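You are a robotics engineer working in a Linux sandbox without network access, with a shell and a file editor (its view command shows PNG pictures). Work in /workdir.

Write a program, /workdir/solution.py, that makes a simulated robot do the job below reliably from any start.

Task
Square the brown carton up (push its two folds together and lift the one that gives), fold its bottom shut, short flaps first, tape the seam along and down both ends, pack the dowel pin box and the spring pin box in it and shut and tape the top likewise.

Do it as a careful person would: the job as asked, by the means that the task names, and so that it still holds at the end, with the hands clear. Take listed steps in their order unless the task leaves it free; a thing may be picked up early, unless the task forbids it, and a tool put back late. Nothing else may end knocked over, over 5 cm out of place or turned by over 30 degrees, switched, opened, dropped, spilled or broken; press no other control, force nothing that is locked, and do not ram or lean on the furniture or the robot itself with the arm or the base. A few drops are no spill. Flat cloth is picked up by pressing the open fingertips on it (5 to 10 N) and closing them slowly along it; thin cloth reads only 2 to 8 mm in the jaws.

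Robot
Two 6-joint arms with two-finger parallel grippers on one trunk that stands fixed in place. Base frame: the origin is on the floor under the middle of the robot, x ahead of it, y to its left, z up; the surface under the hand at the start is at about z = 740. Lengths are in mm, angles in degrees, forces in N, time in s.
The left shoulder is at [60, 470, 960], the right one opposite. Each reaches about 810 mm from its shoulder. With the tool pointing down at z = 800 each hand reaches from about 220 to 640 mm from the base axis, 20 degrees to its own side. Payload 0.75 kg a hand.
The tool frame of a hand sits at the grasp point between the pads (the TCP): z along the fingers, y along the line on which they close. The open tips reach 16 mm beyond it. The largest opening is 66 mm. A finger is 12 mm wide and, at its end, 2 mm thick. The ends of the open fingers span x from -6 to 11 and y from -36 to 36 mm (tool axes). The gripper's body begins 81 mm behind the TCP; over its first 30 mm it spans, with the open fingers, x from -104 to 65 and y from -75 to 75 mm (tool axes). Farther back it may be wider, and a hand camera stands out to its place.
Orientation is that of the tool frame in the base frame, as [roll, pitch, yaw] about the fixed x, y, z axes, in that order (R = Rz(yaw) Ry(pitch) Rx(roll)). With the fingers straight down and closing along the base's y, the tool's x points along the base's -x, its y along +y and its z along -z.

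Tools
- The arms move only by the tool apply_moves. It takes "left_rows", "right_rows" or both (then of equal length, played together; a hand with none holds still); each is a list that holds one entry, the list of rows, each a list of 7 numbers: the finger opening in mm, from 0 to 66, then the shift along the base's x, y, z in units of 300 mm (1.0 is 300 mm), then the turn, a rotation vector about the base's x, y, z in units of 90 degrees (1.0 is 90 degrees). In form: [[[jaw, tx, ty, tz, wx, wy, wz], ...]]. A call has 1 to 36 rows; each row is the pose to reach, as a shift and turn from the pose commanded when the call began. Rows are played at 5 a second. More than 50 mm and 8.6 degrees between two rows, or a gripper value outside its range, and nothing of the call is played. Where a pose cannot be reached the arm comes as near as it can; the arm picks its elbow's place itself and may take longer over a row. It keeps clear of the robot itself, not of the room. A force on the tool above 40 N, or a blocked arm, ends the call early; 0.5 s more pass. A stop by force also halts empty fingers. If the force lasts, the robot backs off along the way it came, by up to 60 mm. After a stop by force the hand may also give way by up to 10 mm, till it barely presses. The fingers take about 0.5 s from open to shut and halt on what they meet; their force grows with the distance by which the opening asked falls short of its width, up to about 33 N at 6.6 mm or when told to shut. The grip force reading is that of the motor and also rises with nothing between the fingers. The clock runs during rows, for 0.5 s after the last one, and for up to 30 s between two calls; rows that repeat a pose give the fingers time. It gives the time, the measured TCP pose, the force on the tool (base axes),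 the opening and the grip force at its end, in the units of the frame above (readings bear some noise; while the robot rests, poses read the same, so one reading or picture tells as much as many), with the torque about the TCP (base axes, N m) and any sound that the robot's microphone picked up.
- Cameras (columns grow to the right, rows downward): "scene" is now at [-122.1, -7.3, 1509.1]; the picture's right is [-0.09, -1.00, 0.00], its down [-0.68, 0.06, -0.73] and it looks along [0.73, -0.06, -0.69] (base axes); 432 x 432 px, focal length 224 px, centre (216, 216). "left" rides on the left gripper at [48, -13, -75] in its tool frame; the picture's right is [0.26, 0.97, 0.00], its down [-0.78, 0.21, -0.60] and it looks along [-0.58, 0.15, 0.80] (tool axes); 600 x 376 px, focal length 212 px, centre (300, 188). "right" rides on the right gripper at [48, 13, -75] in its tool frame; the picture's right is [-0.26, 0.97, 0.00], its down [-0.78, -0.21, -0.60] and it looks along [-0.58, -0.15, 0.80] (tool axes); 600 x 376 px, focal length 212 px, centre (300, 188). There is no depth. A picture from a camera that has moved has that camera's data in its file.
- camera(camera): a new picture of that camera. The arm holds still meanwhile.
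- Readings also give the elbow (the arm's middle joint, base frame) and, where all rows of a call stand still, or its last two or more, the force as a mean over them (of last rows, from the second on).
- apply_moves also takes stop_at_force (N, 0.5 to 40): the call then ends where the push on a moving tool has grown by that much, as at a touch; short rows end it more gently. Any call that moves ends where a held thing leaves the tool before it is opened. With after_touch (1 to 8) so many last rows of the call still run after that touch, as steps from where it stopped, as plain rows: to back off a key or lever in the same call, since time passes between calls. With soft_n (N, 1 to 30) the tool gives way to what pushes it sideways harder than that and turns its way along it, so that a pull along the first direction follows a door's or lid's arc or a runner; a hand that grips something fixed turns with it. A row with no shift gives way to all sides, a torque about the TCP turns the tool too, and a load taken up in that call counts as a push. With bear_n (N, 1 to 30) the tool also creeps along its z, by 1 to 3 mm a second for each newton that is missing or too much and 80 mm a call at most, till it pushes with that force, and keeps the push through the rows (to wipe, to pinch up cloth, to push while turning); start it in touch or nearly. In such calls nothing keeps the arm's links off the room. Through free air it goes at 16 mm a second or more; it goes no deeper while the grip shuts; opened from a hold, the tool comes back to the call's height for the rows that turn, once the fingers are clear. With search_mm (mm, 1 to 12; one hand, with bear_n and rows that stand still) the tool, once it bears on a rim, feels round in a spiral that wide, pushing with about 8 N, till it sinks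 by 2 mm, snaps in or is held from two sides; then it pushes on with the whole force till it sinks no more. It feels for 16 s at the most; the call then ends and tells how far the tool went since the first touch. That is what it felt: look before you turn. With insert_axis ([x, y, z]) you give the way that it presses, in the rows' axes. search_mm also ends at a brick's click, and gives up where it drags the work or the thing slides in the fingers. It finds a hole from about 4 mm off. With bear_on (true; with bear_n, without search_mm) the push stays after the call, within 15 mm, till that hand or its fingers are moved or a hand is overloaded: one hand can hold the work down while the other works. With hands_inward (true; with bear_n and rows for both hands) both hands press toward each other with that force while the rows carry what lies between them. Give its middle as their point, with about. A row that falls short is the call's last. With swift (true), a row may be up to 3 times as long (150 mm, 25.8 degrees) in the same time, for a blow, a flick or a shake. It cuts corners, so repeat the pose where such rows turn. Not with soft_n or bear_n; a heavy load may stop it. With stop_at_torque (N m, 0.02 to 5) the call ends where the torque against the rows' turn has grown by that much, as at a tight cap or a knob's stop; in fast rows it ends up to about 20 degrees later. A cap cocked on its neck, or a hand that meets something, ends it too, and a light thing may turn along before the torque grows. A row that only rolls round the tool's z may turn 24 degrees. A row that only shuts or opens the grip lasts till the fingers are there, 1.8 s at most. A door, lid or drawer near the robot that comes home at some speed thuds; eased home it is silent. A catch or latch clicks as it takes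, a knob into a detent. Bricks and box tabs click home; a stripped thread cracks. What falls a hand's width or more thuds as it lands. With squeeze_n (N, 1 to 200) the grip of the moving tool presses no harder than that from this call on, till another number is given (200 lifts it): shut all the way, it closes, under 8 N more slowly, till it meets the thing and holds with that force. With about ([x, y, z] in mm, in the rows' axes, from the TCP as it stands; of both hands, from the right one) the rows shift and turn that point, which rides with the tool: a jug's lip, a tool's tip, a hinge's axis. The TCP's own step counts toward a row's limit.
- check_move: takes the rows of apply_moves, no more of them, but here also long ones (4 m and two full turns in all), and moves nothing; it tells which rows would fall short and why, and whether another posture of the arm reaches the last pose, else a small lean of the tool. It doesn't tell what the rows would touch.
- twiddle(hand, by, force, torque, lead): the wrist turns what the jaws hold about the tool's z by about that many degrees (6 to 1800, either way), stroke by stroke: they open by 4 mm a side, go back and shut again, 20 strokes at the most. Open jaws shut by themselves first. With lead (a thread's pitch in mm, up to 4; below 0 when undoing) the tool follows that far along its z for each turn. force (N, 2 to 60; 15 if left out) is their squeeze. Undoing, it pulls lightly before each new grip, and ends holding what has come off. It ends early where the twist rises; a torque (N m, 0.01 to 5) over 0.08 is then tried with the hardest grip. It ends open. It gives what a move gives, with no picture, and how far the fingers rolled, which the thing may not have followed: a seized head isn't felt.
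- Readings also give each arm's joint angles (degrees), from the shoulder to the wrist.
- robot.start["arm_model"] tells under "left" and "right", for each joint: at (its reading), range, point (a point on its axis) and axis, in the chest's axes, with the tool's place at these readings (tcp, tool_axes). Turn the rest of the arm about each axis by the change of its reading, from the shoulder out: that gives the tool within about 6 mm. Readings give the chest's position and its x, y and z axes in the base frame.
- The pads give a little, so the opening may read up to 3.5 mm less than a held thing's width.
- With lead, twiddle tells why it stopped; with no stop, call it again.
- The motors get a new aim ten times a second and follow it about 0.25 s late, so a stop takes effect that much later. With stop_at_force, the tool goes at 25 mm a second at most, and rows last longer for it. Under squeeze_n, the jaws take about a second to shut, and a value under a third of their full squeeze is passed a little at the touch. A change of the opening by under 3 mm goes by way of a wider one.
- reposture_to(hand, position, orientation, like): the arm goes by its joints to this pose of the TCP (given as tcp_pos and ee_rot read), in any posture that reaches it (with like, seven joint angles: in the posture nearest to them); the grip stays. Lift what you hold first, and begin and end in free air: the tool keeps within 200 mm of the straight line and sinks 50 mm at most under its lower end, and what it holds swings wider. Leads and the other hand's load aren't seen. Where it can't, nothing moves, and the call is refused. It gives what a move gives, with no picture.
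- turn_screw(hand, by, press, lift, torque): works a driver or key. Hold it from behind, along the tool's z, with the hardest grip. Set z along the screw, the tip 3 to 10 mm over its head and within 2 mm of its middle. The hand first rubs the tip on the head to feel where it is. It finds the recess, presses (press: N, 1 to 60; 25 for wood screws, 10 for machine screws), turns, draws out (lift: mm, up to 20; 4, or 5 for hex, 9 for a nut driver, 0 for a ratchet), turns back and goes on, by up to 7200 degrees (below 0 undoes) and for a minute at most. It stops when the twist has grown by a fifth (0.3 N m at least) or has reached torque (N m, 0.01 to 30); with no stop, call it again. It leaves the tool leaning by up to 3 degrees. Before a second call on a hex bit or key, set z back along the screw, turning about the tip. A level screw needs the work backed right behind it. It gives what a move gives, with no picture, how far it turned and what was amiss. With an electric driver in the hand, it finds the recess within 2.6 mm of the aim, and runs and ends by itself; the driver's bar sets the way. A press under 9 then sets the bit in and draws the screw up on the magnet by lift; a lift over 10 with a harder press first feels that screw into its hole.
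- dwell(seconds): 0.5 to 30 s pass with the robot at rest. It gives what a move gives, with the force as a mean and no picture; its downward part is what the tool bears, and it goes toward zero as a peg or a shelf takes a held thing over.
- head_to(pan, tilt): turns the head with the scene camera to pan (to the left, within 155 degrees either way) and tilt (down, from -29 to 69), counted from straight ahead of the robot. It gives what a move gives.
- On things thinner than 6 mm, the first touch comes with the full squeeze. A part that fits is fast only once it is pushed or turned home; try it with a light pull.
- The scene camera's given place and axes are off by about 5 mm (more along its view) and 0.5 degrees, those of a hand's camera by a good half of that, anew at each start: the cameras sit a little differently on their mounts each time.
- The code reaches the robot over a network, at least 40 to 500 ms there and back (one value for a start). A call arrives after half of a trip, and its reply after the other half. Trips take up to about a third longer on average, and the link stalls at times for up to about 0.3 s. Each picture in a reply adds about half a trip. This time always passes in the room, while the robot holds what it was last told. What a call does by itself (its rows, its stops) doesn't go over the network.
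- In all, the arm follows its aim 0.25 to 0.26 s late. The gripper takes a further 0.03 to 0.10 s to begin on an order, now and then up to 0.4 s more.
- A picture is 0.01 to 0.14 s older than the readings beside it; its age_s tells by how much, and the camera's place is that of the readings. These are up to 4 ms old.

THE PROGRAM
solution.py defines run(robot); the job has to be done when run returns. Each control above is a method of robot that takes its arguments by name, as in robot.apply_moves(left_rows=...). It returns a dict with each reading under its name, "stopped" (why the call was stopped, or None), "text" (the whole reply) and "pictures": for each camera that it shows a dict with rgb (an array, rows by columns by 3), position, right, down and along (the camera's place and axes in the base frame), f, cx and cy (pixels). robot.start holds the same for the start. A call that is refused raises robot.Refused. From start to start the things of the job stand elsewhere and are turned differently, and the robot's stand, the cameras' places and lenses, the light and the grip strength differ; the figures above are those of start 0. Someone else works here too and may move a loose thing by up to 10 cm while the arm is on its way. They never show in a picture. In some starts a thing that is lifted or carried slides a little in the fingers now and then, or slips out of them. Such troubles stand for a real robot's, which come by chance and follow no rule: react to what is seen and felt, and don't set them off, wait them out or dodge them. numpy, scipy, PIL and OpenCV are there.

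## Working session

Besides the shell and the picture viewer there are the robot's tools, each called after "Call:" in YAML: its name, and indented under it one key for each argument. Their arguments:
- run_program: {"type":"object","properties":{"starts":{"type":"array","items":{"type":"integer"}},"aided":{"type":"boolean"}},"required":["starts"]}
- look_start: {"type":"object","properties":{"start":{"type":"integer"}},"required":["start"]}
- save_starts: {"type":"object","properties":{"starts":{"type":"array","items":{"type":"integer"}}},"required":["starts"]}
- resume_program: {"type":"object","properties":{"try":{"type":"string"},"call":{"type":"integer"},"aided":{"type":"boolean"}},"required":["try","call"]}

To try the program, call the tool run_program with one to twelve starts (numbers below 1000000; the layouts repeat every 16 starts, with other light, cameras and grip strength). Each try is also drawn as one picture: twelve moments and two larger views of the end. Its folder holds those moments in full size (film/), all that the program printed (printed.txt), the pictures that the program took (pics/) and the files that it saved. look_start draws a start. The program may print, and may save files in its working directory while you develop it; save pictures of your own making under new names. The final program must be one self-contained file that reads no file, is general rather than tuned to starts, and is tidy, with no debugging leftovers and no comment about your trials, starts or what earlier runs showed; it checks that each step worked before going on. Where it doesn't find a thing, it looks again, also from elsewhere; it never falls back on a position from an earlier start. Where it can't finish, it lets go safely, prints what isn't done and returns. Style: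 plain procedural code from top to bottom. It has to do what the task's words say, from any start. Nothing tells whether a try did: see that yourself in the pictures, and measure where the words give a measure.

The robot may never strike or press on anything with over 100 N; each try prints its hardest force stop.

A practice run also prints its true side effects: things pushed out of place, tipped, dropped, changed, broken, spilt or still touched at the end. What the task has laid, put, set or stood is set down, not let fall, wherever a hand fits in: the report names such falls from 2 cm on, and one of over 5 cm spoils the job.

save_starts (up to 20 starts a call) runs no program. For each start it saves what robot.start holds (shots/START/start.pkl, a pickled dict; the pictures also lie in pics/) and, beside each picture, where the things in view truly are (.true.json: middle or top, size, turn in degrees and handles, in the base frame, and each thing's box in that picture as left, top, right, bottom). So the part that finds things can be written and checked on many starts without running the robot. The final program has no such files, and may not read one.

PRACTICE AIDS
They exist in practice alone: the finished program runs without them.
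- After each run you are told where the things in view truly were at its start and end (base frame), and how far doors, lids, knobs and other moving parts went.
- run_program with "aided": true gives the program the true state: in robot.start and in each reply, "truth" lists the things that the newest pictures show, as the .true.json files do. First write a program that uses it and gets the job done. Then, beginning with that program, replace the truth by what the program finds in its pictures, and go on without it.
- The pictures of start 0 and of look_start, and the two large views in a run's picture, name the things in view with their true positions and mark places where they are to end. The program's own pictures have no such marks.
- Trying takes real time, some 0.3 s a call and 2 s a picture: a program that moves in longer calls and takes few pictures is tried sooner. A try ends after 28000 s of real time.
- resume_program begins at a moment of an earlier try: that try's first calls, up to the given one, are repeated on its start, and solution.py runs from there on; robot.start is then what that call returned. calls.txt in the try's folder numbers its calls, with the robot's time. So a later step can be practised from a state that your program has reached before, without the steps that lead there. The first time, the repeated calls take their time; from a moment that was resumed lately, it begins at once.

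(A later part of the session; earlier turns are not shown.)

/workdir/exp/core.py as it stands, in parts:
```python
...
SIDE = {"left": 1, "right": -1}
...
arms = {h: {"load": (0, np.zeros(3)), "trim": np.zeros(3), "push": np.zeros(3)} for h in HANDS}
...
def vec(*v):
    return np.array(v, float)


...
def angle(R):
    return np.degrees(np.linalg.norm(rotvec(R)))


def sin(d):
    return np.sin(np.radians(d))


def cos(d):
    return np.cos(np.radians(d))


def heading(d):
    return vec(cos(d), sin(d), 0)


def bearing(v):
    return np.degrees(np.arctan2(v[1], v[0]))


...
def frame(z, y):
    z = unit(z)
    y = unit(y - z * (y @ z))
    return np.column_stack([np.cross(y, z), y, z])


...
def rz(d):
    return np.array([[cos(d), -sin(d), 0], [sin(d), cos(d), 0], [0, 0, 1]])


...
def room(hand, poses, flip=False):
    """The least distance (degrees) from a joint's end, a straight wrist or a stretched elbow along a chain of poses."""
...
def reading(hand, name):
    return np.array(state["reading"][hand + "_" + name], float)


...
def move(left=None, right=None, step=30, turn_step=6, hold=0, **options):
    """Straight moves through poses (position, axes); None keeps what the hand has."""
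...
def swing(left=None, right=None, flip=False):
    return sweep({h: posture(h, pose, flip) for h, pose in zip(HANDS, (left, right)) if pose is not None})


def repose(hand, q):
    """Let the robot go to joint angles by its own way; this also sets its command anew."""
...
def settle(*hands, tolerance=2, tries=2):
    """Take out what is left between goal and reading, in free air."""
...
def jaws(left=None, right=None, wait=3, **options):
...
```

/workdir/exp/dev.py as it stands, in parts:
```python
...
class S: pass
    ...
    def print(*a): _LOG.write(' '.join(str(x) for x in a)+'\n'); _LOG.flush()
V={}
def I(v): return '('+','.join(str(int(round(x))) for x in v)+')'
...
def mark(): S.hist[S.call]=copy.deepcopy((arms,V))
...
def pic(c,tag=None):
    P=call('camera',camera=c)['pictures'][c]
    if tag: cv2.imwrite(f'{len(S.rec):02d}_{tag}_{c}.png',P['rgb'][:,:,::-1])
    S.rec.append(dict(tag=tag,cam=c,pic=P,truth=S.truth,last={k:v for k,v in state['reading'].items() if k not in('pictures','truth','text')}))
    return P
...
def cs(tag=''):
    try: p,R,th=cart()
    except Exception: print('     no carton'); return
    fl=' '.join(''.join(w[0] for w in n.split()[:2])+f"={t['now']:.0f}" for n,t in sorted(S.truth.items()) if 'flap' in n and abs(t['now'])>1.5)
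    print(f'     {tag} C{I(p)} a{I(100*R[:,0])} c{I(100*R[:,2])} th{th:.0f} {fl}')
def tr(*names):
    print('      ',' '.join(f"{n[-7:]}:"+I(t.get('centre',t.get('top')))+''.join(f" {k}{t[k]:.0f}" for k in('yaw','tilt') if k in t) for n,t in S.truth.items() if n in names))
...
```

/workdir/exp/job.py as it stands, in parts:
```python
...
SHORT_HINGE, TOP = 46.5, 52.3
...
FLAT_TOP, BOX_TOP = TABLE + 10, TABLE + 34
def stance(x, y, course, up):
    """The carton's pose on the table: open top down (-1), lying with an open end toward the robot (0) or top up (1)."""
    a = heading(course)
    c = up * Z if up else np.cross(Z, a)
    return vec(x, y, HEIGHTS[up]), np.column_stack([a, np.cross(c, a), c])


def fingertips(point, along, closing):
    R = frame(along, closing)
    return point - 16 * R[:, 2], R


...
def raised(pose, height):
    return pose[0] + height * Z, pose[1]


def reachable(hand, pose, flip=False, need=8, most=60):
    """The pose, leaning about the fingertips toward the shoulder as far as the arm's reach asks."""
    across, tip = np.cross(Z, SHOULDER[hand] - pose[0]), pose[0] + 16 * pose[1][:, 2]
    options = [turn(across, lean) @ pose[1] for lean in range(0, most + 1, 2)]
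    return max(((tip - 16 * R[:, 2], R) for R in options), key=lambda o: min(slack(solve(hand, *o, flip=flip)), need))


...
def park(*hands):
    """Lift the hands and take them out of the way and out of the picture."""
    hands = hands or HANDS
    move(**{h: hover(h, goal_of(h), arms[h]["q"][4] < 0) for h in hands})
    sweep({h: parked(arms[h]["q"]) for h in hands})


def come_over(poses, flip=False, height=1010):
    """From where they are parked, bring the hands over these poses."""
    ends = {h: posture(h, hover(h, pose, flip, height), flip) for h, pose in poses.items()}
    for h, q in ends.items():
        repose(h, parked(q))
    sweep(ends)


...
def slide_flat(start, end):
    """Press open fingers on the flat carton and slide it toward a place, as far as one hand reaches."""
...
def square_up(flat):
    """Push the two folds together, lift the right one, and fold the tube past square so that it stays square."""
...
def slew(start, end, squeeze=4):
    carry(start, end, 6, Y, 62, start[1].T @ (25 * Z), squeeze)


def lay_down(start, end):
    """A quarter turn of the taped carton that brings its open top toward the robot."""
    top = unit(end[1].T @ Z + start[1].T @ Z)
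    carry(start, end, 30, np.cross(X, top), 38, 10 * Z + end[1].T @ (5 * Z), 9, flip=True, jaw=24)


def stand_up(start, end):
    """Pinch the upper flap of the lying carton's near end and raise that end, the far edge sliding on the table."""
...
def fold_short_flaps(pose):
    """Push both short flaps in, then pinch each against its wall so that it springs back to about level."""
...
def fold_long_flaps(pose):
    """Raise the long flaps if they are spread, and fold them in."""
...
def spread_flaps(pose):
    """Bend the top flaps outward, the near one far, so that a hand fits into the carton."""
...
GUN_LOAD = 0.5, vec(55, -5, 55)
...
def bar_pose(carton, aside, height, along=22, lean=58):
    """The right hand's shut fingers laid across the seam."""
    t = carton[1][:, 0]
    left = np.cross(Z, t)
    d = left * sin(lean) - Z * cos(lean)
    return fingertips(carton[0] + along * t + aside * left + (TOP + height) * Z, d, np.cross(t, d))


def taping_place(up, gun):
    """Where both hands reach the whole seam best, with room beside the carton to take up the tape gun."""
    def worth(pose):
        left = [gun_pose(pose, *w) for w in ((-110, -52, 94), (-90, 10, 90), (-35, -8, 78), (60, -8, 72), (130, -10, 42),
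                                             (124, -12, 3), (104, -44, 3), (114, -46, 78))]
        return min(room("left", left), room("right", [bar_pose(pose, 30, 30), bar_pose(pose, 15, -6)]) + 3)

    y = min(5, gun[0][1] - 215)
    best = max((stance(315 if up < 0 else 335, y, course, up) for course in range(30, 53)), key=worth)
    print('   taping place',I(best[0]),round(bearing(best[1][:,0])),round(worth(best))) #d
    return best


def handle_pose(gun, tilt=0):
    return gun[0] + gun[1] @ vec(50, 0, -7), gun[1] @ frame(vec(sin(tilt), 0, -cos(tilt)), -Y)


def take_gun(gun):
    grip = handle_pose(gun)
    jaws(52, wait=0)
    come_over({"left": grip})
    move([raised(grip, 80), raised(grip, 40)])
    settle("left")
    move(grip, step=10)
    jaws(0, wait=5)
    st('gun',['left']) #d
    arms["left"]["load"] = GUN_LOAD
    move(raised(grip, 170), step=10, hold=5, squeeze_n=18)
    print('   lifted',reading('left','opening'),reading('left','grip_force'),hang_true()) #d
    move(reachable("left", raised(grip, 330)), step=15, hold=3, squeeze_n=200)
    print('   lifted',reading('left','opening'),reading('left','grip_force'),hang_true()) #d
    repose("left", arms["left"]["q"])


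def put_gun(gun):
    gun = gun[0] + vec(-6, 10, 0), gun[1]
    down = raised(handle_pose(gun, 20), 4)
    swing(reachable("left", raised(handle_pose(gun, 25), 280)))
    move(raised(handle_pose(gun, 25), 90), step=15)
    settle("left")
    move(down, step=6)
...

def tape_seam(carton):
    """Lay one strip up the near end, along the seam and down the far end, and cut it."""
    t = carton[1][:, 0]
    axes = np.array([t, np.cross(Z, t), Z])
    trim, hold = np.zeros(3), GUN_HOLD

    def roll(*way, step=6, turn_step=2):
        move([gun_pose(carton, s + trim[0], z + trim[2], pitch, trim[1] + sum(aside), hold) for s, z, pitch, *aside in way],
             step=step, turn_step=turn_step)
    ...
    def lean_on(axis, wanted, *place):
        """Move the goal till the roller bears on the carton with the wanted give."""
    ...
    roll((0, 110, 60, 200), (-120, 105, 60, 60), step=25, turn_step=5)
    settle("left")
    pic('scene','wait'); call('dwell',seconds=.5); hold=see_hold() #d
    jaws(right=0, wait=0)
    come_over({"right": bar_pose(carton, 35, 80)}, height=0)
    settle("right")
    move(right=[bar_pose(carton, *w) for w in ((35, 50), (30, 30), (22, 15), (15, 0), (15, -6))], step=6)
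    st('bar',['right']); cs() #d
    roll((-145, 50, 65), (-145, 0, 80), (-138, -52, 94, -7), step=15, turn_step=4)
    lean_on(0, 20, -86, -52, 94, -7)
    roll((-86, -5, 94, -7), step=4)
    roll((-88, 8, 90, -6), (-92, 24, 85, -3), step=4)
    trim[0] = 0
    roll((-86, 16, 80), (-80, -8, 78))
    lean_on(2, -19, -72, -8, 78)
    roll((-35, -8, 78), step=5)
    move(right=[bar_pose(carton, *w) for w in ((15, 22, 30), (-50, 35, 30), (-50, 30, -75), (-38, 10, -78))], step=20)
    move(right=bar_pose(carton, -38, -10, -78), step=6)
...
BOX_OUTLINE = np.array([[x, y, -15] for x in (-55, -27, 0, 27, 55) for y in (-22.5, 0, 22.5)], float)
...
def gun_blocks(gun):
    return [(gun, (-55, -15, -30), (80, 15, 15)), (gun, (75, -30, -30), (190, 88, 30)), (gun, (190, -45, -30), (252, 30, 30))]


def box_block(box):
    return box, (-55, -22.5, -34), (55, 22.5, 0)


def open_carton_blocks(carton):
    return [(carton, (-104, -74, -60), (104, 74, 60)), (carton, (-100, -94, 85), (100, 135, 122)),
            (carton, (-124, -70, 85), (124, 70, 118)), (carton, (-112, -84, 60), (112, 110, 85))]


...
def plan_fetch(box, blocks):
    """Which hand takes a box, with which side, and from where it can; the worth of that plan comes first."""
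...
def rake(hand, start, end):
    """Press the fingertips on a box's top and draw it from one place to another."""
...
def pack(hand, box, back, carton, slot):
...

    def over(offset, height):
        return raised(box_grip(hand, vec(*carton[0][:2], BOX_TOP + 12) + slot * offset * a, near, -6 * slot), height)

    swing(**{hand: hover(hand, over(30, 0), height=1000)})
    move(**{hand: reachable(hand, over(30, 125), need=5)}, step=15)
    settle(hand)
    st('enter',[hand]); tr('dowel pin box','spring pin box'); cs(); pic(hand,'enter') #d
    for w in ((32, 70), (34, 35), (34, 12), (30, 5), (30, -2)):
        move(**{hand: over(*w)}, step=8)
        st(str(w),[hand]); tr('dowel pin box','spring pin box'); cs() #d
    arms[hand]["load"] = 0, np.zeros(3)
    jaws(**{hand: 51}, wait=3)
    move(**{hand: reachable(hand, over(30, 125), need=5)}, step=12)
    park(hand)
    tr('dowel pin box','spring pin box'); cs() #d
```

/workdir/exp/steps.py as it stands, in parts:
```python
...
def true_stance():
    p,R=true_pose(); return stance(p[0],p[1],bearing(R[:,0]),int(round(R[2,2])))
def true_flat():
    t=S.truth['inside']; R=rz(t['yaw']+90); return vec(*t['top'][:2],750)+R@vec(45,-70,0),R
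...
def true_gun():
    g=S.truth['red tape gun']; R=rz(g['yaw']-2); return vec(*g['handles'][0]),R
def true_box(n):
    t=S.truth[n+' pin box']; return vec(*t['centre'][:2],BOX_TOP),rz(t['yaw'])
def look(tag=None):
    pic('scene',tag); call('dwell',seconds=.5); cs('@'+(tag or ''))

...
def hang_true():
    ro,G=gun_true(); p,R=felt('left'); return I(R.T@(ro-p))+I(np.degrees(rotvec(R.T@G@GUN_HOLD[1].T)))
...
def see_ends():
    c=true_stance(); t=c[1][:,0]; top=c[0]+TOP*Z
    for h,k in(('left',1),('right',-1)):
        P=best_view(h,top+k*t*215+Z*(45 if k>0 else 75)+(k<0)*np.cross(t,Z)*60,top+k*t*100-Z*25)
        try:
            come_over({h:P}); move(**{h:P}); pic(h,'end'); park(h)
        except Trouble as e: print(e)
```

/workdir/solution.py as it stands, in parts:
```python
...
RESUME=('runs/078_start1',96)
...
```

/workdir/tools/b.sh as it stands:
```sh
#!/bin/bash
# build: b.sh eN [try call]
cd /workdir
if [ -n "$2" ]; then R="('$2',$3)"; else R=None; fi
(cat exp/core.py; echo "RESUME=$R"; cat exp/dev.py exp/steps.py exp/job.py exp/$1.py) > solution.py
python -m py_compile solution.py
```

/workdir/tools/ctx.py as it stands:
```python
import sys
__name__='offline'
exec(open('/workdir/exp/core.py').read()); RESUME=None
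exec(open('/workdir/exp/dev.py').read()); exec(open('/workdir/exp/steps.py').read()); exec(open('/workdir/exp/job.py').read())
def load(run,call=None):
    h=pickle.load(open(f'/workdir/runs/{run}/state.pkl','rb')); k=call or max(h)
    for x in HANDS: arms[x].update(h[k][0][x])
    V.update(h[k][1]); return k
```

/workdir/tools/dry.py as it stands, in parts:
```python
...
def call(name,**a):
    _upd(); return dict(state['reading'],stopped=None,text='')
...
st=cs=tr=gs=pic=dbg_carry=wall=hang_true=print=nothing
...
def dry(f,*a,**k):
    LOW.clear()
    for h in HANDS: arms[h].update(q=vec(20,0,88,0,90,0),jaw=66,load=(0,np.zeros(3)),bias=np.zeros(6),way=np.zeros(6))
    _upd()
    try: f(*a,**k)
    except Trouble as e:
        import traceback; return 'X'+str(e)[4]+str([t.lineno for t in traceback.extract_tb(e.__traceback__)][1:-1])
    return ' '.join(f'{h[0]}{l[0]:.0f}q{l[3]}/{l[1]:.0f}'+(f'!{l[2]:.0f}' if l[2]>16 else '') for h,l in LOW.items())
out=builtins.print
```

```bash
cd /workdir; sed -i "/raise Trouble('LOST')/d" exp/job.py; sed -n 462p exp/job.py; cat > tools/t4.py <<'EOF'
exec(open('/workdir/tools/dry.py').read())
G=lambda y:(vec(322,y-20,769),np.eye(3))
def table(name,f,ys=(-130,-90,-45,0),cols=((315,90),(340,90),(365,90),(340,78),(340,102))):
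    out(name)
    for y in ys: out(' ',y,' | '.join(f(x,y,c) for x,c in cols))
table('lay',lambda x,y,c:dry(lay_down,stance(x,y,c,-1),stance(365,y,90,0)))
table('stand',lambda x,y,c:dry(stand_up,stance(x,y,c,0),stance(340,-45,90,-1)),ys=(-170,-100,-45,0))
for up in(-1,1):
  for x in(315,335):
    out('tape',up,x)
    for y in(-30,-10,10,30): out(' ',y,' | '.join(dry(tape_seam,stance(x,y,c,up)) for c in(30,35,40,45,50,55)))
for p in((322,119),(452,149),(470,149),(372,319),(322,420),(420,420)):
    g=vec(*p,769),np.eye(3); out(p,dry(take_gun,g),dry(lambda:(take_gun(G(239)),put_gun(g))))
EOF
python tools/t4.py
```

```text
    move(right=bar_pose(carton, -38, -10, -78), step=6)
lay
  -130 l15q1/75 r8q4/88 | l15q1/75 r8q4/88 | l15q1/75!21 r8q4/88 | l15q1/75 r8q4/88!23 | l15q1/75!42 r8q4/88
  -90 l19q1/83 r11q4/88 | l19q1/83 r11q4/88 | l19q1/83!17 r11q4/88 | l19q1/83 r11q4/88!25 | l19q1/83!23 r11q4/88
  -45 l23q4/88 r15q4/88!16 | l23q4/88 r15q4/88 | l23q4/88 r15q4/88 | l23q4/88 r15q4/88 | l23q4/88!16 r15q4/88
  0 l19q4/88!17 r19q4/88!17 | l19q4/88 r19q4/88 | l19q4/88 r19q4/88 | l19q4/88 r19q4/88!16 | l19q4/88!16 r19q4/88
stand
  -170 r28q2/61 | r28q2/61 | r28q2/61 | r34q4/61 | r15q2/61
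  -100 r34q4/61 | r34q4/61 | r34q4/61 | r34q4/61 | r28q2/61
  -45 r34q4/61 | r34q4/61 | r34q4/61 | r34q4/61 | r34q4/61
  0 r34q4/61 | r34q4/61 | r34q4/61 | r29q1/61 | r34q4/61
tape -1 315
  -30 Xl[467, 427] | l9q1/55 r32q1/77 | l17q1/54 r30q1/72 | l23q1/43 r27q1/65 | l9q2/27 r22q1/56 | Xl[453, 427]
  -10 Xl[467, 427] | l10q1/57 r30q1/72 | l17q1/62 r27q1/67 | l23q1/54 r24q1/60 | l26q2/44 r19q1/50 | l10q2/28 r12q1/38
  10 l0q1/38 r30q1/72 | l11q1/59 r28q1/67 | l18q1/70 r25q1/61 | l24q1/63 r21q1/54 | l28q1/54 r15q1/43 | l26q2/44 r5q1/24!17
  30 l2q1/41 r28q1/66 | l11q1/60 r25q1/61 | l18q1/75 r22q1/55 | l24q1/70 r17q1/47 | l28q1/63 r10q1/32 | Xr[461]
tape -1 335
  -30 Xl[467, 427] | l3q1/44 r30q1/72 | l13q1/53 r27q1/66 | l20q1/42 r23q1/57 | l6q2/24 r17q1/47 | Xl[453, 427]
  -10 Xl[467, 427] | l5q1/47 r27q1/67 | l14q1/62 r24q1/61 | l21q1/53 r20q1/52 | l24q2/42 r13q1/40 | Xr[461]
  10 Xl[467, 427] | l6q1/49 r25q1/61 | l14q1/66 r21q1/55 | l21q1/62 r16q1/45 | l26q1/53 r8q1/28 | Xr[461]
  30 Xl[467, 427] | l6q1/50 r22q1/54 | l15q1/67 r18q1/47 | l21q1/69 r12q1/36 | Xr[461] | Xr[451]
tape 1 315
  -30 Xl[467, 427] | l1q1/52 r25q1/82 | l8q1/65 r23q1/76 | l13q1/56 r20q1/68 | l17q1/46 r17q1/60 | l14q2/32 r13q1/51
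  -10 Xl[467, 427] | l2q1/54 r23q1/77 | l9q1/70 r21q1/72 | l13q1/65 r18q1/64 | l17q1/57 r14q1/55 | l20q1/47 r9q1/43
  10 Xl[467, 427] | l2q1/56 r21q1/72 | l9q1/71 r18q1/67 | l14q1/72 r15q1/58 | l17q1/65 r11q1/48 | l20q1/57 r4q1/34
  30 Xl[467, 427] | l3q1/57 r18q1/67 | l10q1/72 r15q1/61 | l14q1/79 r12q1/52 | l18q1/73 r7q1/39 | Xr[461]
tape 1 335
  -30 Xl[467, 427] | Xl[467, 427] | l5q1/61 r20q1/69 | l11q1/56 r18q1/61 | l15q1/45 r13q1/52 | l12q2/30 r7q1/40
  -10 Xl[467, 427] | Xl[467, 427] | l5q1/62 r18q1/65 | l11q1/64 r15q1/56 | l15q1/56 r10q1/45 | l18q1/46 r2q1/30
  10 Xl[467, 427] | Xl[467, 427] | l6q1/64 r15q1/60 | l12q1/72 r12q1/50 | l15q1/65 r5q1/37 | Xr[461]
  30 Xl[467, 427] | Xl[467, 427] | l6q1/64 r12q1/54 | l12q1/78 r8q1/42 | Xr[461] | Xr[451]
(322, 119) l17q4/48 l26q4/72
(452, 149) l8q2/26 l19q2/37
(470, 149) l9q2/27 l12q2/30
(372, 319) l15q5/75 l14q5/73!23
(322, 420) l1q5/88 Xl[13, 416]
(420, 420) Xl[392, 57] Xl[13, 416]
```

```bash
cd /workdir
python - <<'EOF'
j=open('exp/job.py').read()
a=j.index('def taping_place'); b=j.index('def tape_seam')
j=j[:a]+'''def taping_place(up, gun):
    """Where both hands reach the whole seam best, with room beside the carton to take up the tape gun."""
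    return stance(315 if up < 0 else 327, np.clip(gun[0][1] - 215, -15, 3), 42 if up < 0 else 45, up)


def handle_pose(gun, tilt=0):
    return gun[0] + gun[1] @ vec(50, 0, -7), gun[1] @ frame(vec(sin(tilt), 0, -cos(tilt)), -Y)


def within_roll(gun, route):
    """The gun's pose, turned about the grip as little as the wrist's range asks for a route."""
    for yaw in range(0, 25, 2):
        turned = gun[0] + gun[1] @ (50 * X - 50 * heading(yaw)), gun[1] @ rz(yaw)
        if room("left", route(turned)) > 2:
            break
    return turned


def take_gun(gun):
    grip = handle_pose(within_roll(gun, lambda g: [raised(handle_pose(g), z) for z in (0, 170)]))
    jaws(60, wait=0)
    come_over({"left": grip})
    move([raised(grip, 80), raised(grip, 45)])
    settle("left")
    pic('left','gun') #d
    move(grip, step=10)
    jaws(0, wait=5)
    st('gun',['left']) #d
    arms["left"]["load"] = GUN_LOAD
    move(raised(grip, 170), step=10, hold=5, squeeze_n=18)
    print('   lifted',reading('left','opening'),reading('left','grip_force'),hang_true()) #d
    move(reachable("left", raised(grip, 330), need=30), step=15, hold=3, squeeze_n=200)
    print('   lifted',reading('left','opening'),reading('left','grip_force'),hang_true()) #d
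    repose("left", arms["left"]["q"])


def put_gun(gun):
    def route(g):
        return [reachable("left", raised(handle_pose(g, 25), 280), need=2), raised(handle_pose(g, 25), 90), raised(handle_pose(g, 20), 4)]

    gun = within_roll((gun[0] + vec(-6, 10, 0), gun[1]), route)
    high, near, down = route(gun)
    swing(high)
    move(near, step=15)
    settle("left")
    move(down, step=6)
    arms["left"]["load"] = 0, np.zeros(3)
    jaws(0, wait=1)
    jaws(50)
    move(raised(handle_pose(gun, 10), 120))
    park("left")


'''+j[b:]
j=j.replace("    return fingertips(carton[0] + along * t + aside * left + (TOP + height) * Z, d, np.cross(t, d))","    pose = fingertips(carton[0] + along * t + aside * left + (TOP + height) * Z, d, np.cross(t, d))\n    return reachable(\"right\", pose, need=14, most=16)")
j=j.replace("(-138, -52, 94, -7)","(-134, -48, 94, -7)").replace("lean_on(0, 20, -86, -52, 94, -7)","lean_on(0, 20, -86, -48, 94, -7)")
j=j.replace("for w in ((32, 70), (34, 35), (34, 12), (30, 5), (30, -2)):","for w in ((30, 70), (33, 35), (33, 12), (26, 5), (26, -2)):").replace("over(30, 125), need=5)}, step=12)","over(26, 125), need=5)}, step=12)")
j=j.replace("        st(str(w),[hand]); tr('dowel pin box','spring pin box'); cs() #d\n","        st(str(w),[hand]) #d\n")
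open('exp/job.py','w').write(j)
EOF
cat > exp/m1.py <<'EOF'
def stage(k,name):
    if V.get('stage',0)>k or k>STOP: return False
    V['stage']=k; mark(); print(f'== {k} {name} @{S.call}'); return True
STOP=99
def to_taping(up,squeeze):
    if true_gun()[0][1]<150:
        take_gun(true_gun()); V['gun']=vec(425,159,769),np.eye(3); put_gun(V['gun']); look('gun'); tr('red tape gun')
    target=taping_place(up,true_gun()); want=bearing(target[1][:,0]); off=0
    for k in range(2):
        slew(true_stance(),(target[0],rz(off)@target[1]),squeeze); look('slewed')
        off=want-bearing(true_stance()[1][:,0])
        if abs(off)<6: break
def main():
    if RESUME: look('resume')
    if stage(0,'slide'):
        call('head_to',pan=5,tilt=52); park(); look('start'); V['home']=V['gun']=gun=true_gun()
        y=min(gun[0][1]-180,50)-170
        x=min([345]+[(b[0]+BOX_OUTLINE@b[1].T)[:,0].min()-130 for b in map(true_box,('dowel','spring')) if abs(b[0][1]-y)<220]); spot=vec(max(x,300),y,FLAT_TOP),np.eye(3)
        for _ in range(3):
            f=true_flat(); print(I(f[0]),round(bearing(f[1][:,0])))
            if np.abs(f[0]-spot[0]).max()<15 and angle(f[1])<8: break
            slide_flat(f,spot); look('flat')
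    y=-45
    if stage(1,'square'): square_up(true_flat()); look('tube')
    if stage(2,'down'): stand_up(true_stance(),stance(340,y,88,-1)); look('down')
    if stage(3,'short'): fold_short_flaps(true_stance()); look('short')
    if stage(4,'long'): fold_long_flaps(true_stance()); look('long')
    if stage(5,'slew'): to_taping(-1,4)
    if stage(6,'tape'): take_gun(true_gun()); tape_seam(true_stance()); put_gun(V['gun']); look('taped'); tr('red tape gun')
    if stage(7,'slew'): slew(true_stance(),stance(345,y,88,-1)); look('back')
    if stage(8,'lie'): lay_down(true_stance(),stance(365,y,90,0)); look('lying')
    if stage(9,'up'): stand_up(true_stance(),stance(332,y+15,86,1)); look('up')
    if stage(10,'spread'): spread_flaps(true_stance()); look('spread')
    for k in range(2):
        if stage(11+k,'box'):
            for _ in range(4):
                c=true_stance(); todo=[n for n in('dowel','spring') if np.linalg.norm((true_box(n)[0]-c[0])[:2])>90]
                fixed=gun_blocks(true_gun())+open_carton_blocks(c)
                (w,h,spot,back,free),n=max(((plan_fetch(true_box(n),fixed+[box_block(true_box(o)) for o in todo if o!=n]),n) for n in todo),key=lambda o:o[0][0])
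                b=true_box(n); print('! ',n,I(b[0][:2]),h[0],I(spot[:2]),round(free))
                if np.linalg.norm(spot-b[0])<1: break
                rake(h,b[0],spot); look()
            if k==0: V['slot']=SIDE[h]
            pack(h,b,back,c,V['slot']*(1-2*k)); look('packed'); c=true_stance(); print('! in',[I((true_box(n)[0]-c[0])@c[1][:,:2])+str(S.truth[n+' pin box']['centre'][2]) for n in('dowel','spring')])
    if stage(13,'short'): fold_short_flaps(true_stance()); look('short')
    if stage(14,'long'): fold_long_flaps(true_stance()); look('long')
    if stage(15,'slew'): to_taping(1,7)
    if stage(16,'tape'): take_gun(true_gun()); tape_seam(true_stance()); put_gun(V['gun']); look('taped'); tr('red tape gun')
    if stage(17,'end'):
        if np.linalg.norm(V['gun'][0]-V['home'][0])>1:
            slew(true_stance(),stance(345,-70,88,1),7); look('away'); take_gun(true_gun()); put_gun(V['home']); look('home')
        see_ends()
EOF
cat > tools/t4.py <<'EOF'
exec(open('/workdir/tools/dry.py').read())
G=lambda y:(vec(322,y-20,769),np.eye(3))
for up in(-1,1):
    x=315 if up<0 else 327
    for y in(-25,-10,10): out(up,y,' | '.join(dry(tape_seam,stance(x,y,c,up)) for c in(35,40,45,50,55)))
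    out(dry(slew,stance(340,-45,90,up),taping_place(up,G(139))))
for p in((322,119),(425,159),(372,319),(322,420),(322,450),(420,420)):
    g=vec(*p,769),np.eye(3); out(p,dry(take_gun,g),dry(lambda:(take_gun(G(239)),put_gun(g))))
EOF
python tools/t4.py; tools/b.sh m1
```

```text
-1 -25 l9q1/56 r32q1/76 | l17q1/56 r29q1/71 | l23q1/47 r26q1/64 | l15q2/33 r21q1/55 | Xl[459, 433]
-1 -10 l10q1/57 r30q1/72 | l17q1/63 r27q1/67 | l23q1/54 r24q1/60 | l26q2/44 r19q1/50 | l11q2/29 r15q1/43
-1 10 l11q1/59 r28q1/67 | l18q1/70 r25q1/61 | l24q1/63 r21q1/54 | l28q1/55 r15q1/43 | l27q2/45 r14q1/40
l23q4/41 r34q4/88
1 -25 Xl[473, 433] | l6q1/65 r21q1/71 | l12q1/59 r18q1/63 | l16q1/49 r14q1/54 | l19q1/37 r14q1/54
1 -10 Xl[473, 433] | l7q1/66 r19q1/68 | l12q1/65 r16q1/59 | l16q1/57 r14q1/55 | l19q1/47 r14q1/52
1 10 Xl[473, 433] | l7q1/67 r16q1/63 | l12q1/73 r14q1/55 | l16q1/65 r14q1/52 | l19q1/57 r11q1/47
l22q1/43 r34q4/88
(322, 119) l28q1/61 l31q4/77
(425, 159) l20q1/48 l29q1/65
(372, 319) l15q5/75 l17q5/77!17
(322, 420) l3q5/88 l13q5/77!46
(322, 450) l4q5/88 l11q5/77!51
(420, 420) l3q5/88 Xl[8, 422]
```

```bash
cd /workdir; wc -l exp/*.py tools/*; nproc
```

```text
   333 exp/core.py
    81 exp/dev.py
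    19 exp/e1.py
    22 exp/e10.py
    15 exp/e11.py
     9 exp/e12.py
    11 exp/e13.py
    24 exp/e14.py
    26 exp/e15.py
    13 exp/e16.py
    11 exp/e17.py
     8 exp/e18.py
    29 exp/e19.py
    17 exp/e2.py
     6 exp/e20.py
    16 exp/e21.py
    13 exp/e22.py
     8 exp/e23.py
    14 exp/e24.py
    17 exp/e25.py
    33 exp/e26.py
    35 exp/e27.py
     6 exp/e28.py
     2 exp/e29.py
    27 exp/e3.py
    11 exp/e30.py
    30 exp/e4.py
    21 exp/e5.py
    14 exp/e6.py
    32 exp/e7.py
    18 exp/e8.py
    17 exp/e9.py
   597 exp/job.py
   226 exp/job_old.py
    67 exp/kin.py
    89 exp/lib0.py
    78 exp/lib1.py
    52 exp/m1.py
    55 exp/steps.py
    23 tools/a1.py
    12 tools/a2.py
    12 tools/a3.py
     6 tools/b.sh
     8 tools/clampdump.py
     8 tools/ctx.py
    34 tools/dry.py
    21 tools/force.py
    13 tools/g.py
    14 tools/handshape.py
    23 tools/lag.py
    44 tools/lag2.py
    22 tools/lag3.py
    14 tools/lag4.py
    13 tools/lag5.py
    15 tools/layouts.py
    18 tools/mont.py
     8 tools/moved.py
    49 tools/off.py
     3 tools/p.sh
    14 tools/plot.py
     3 tools/q.sh
     5 tools/rd.py
    12 tools/rect.py
     3 tools/s.sh
    23 tools/stiff.py
    24 tools/t1.py
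    20 tools/t2.py
    14 tools/t3.py
     8 tools/t4.py
     9 tools/zoom.py
  2597 total
2
```

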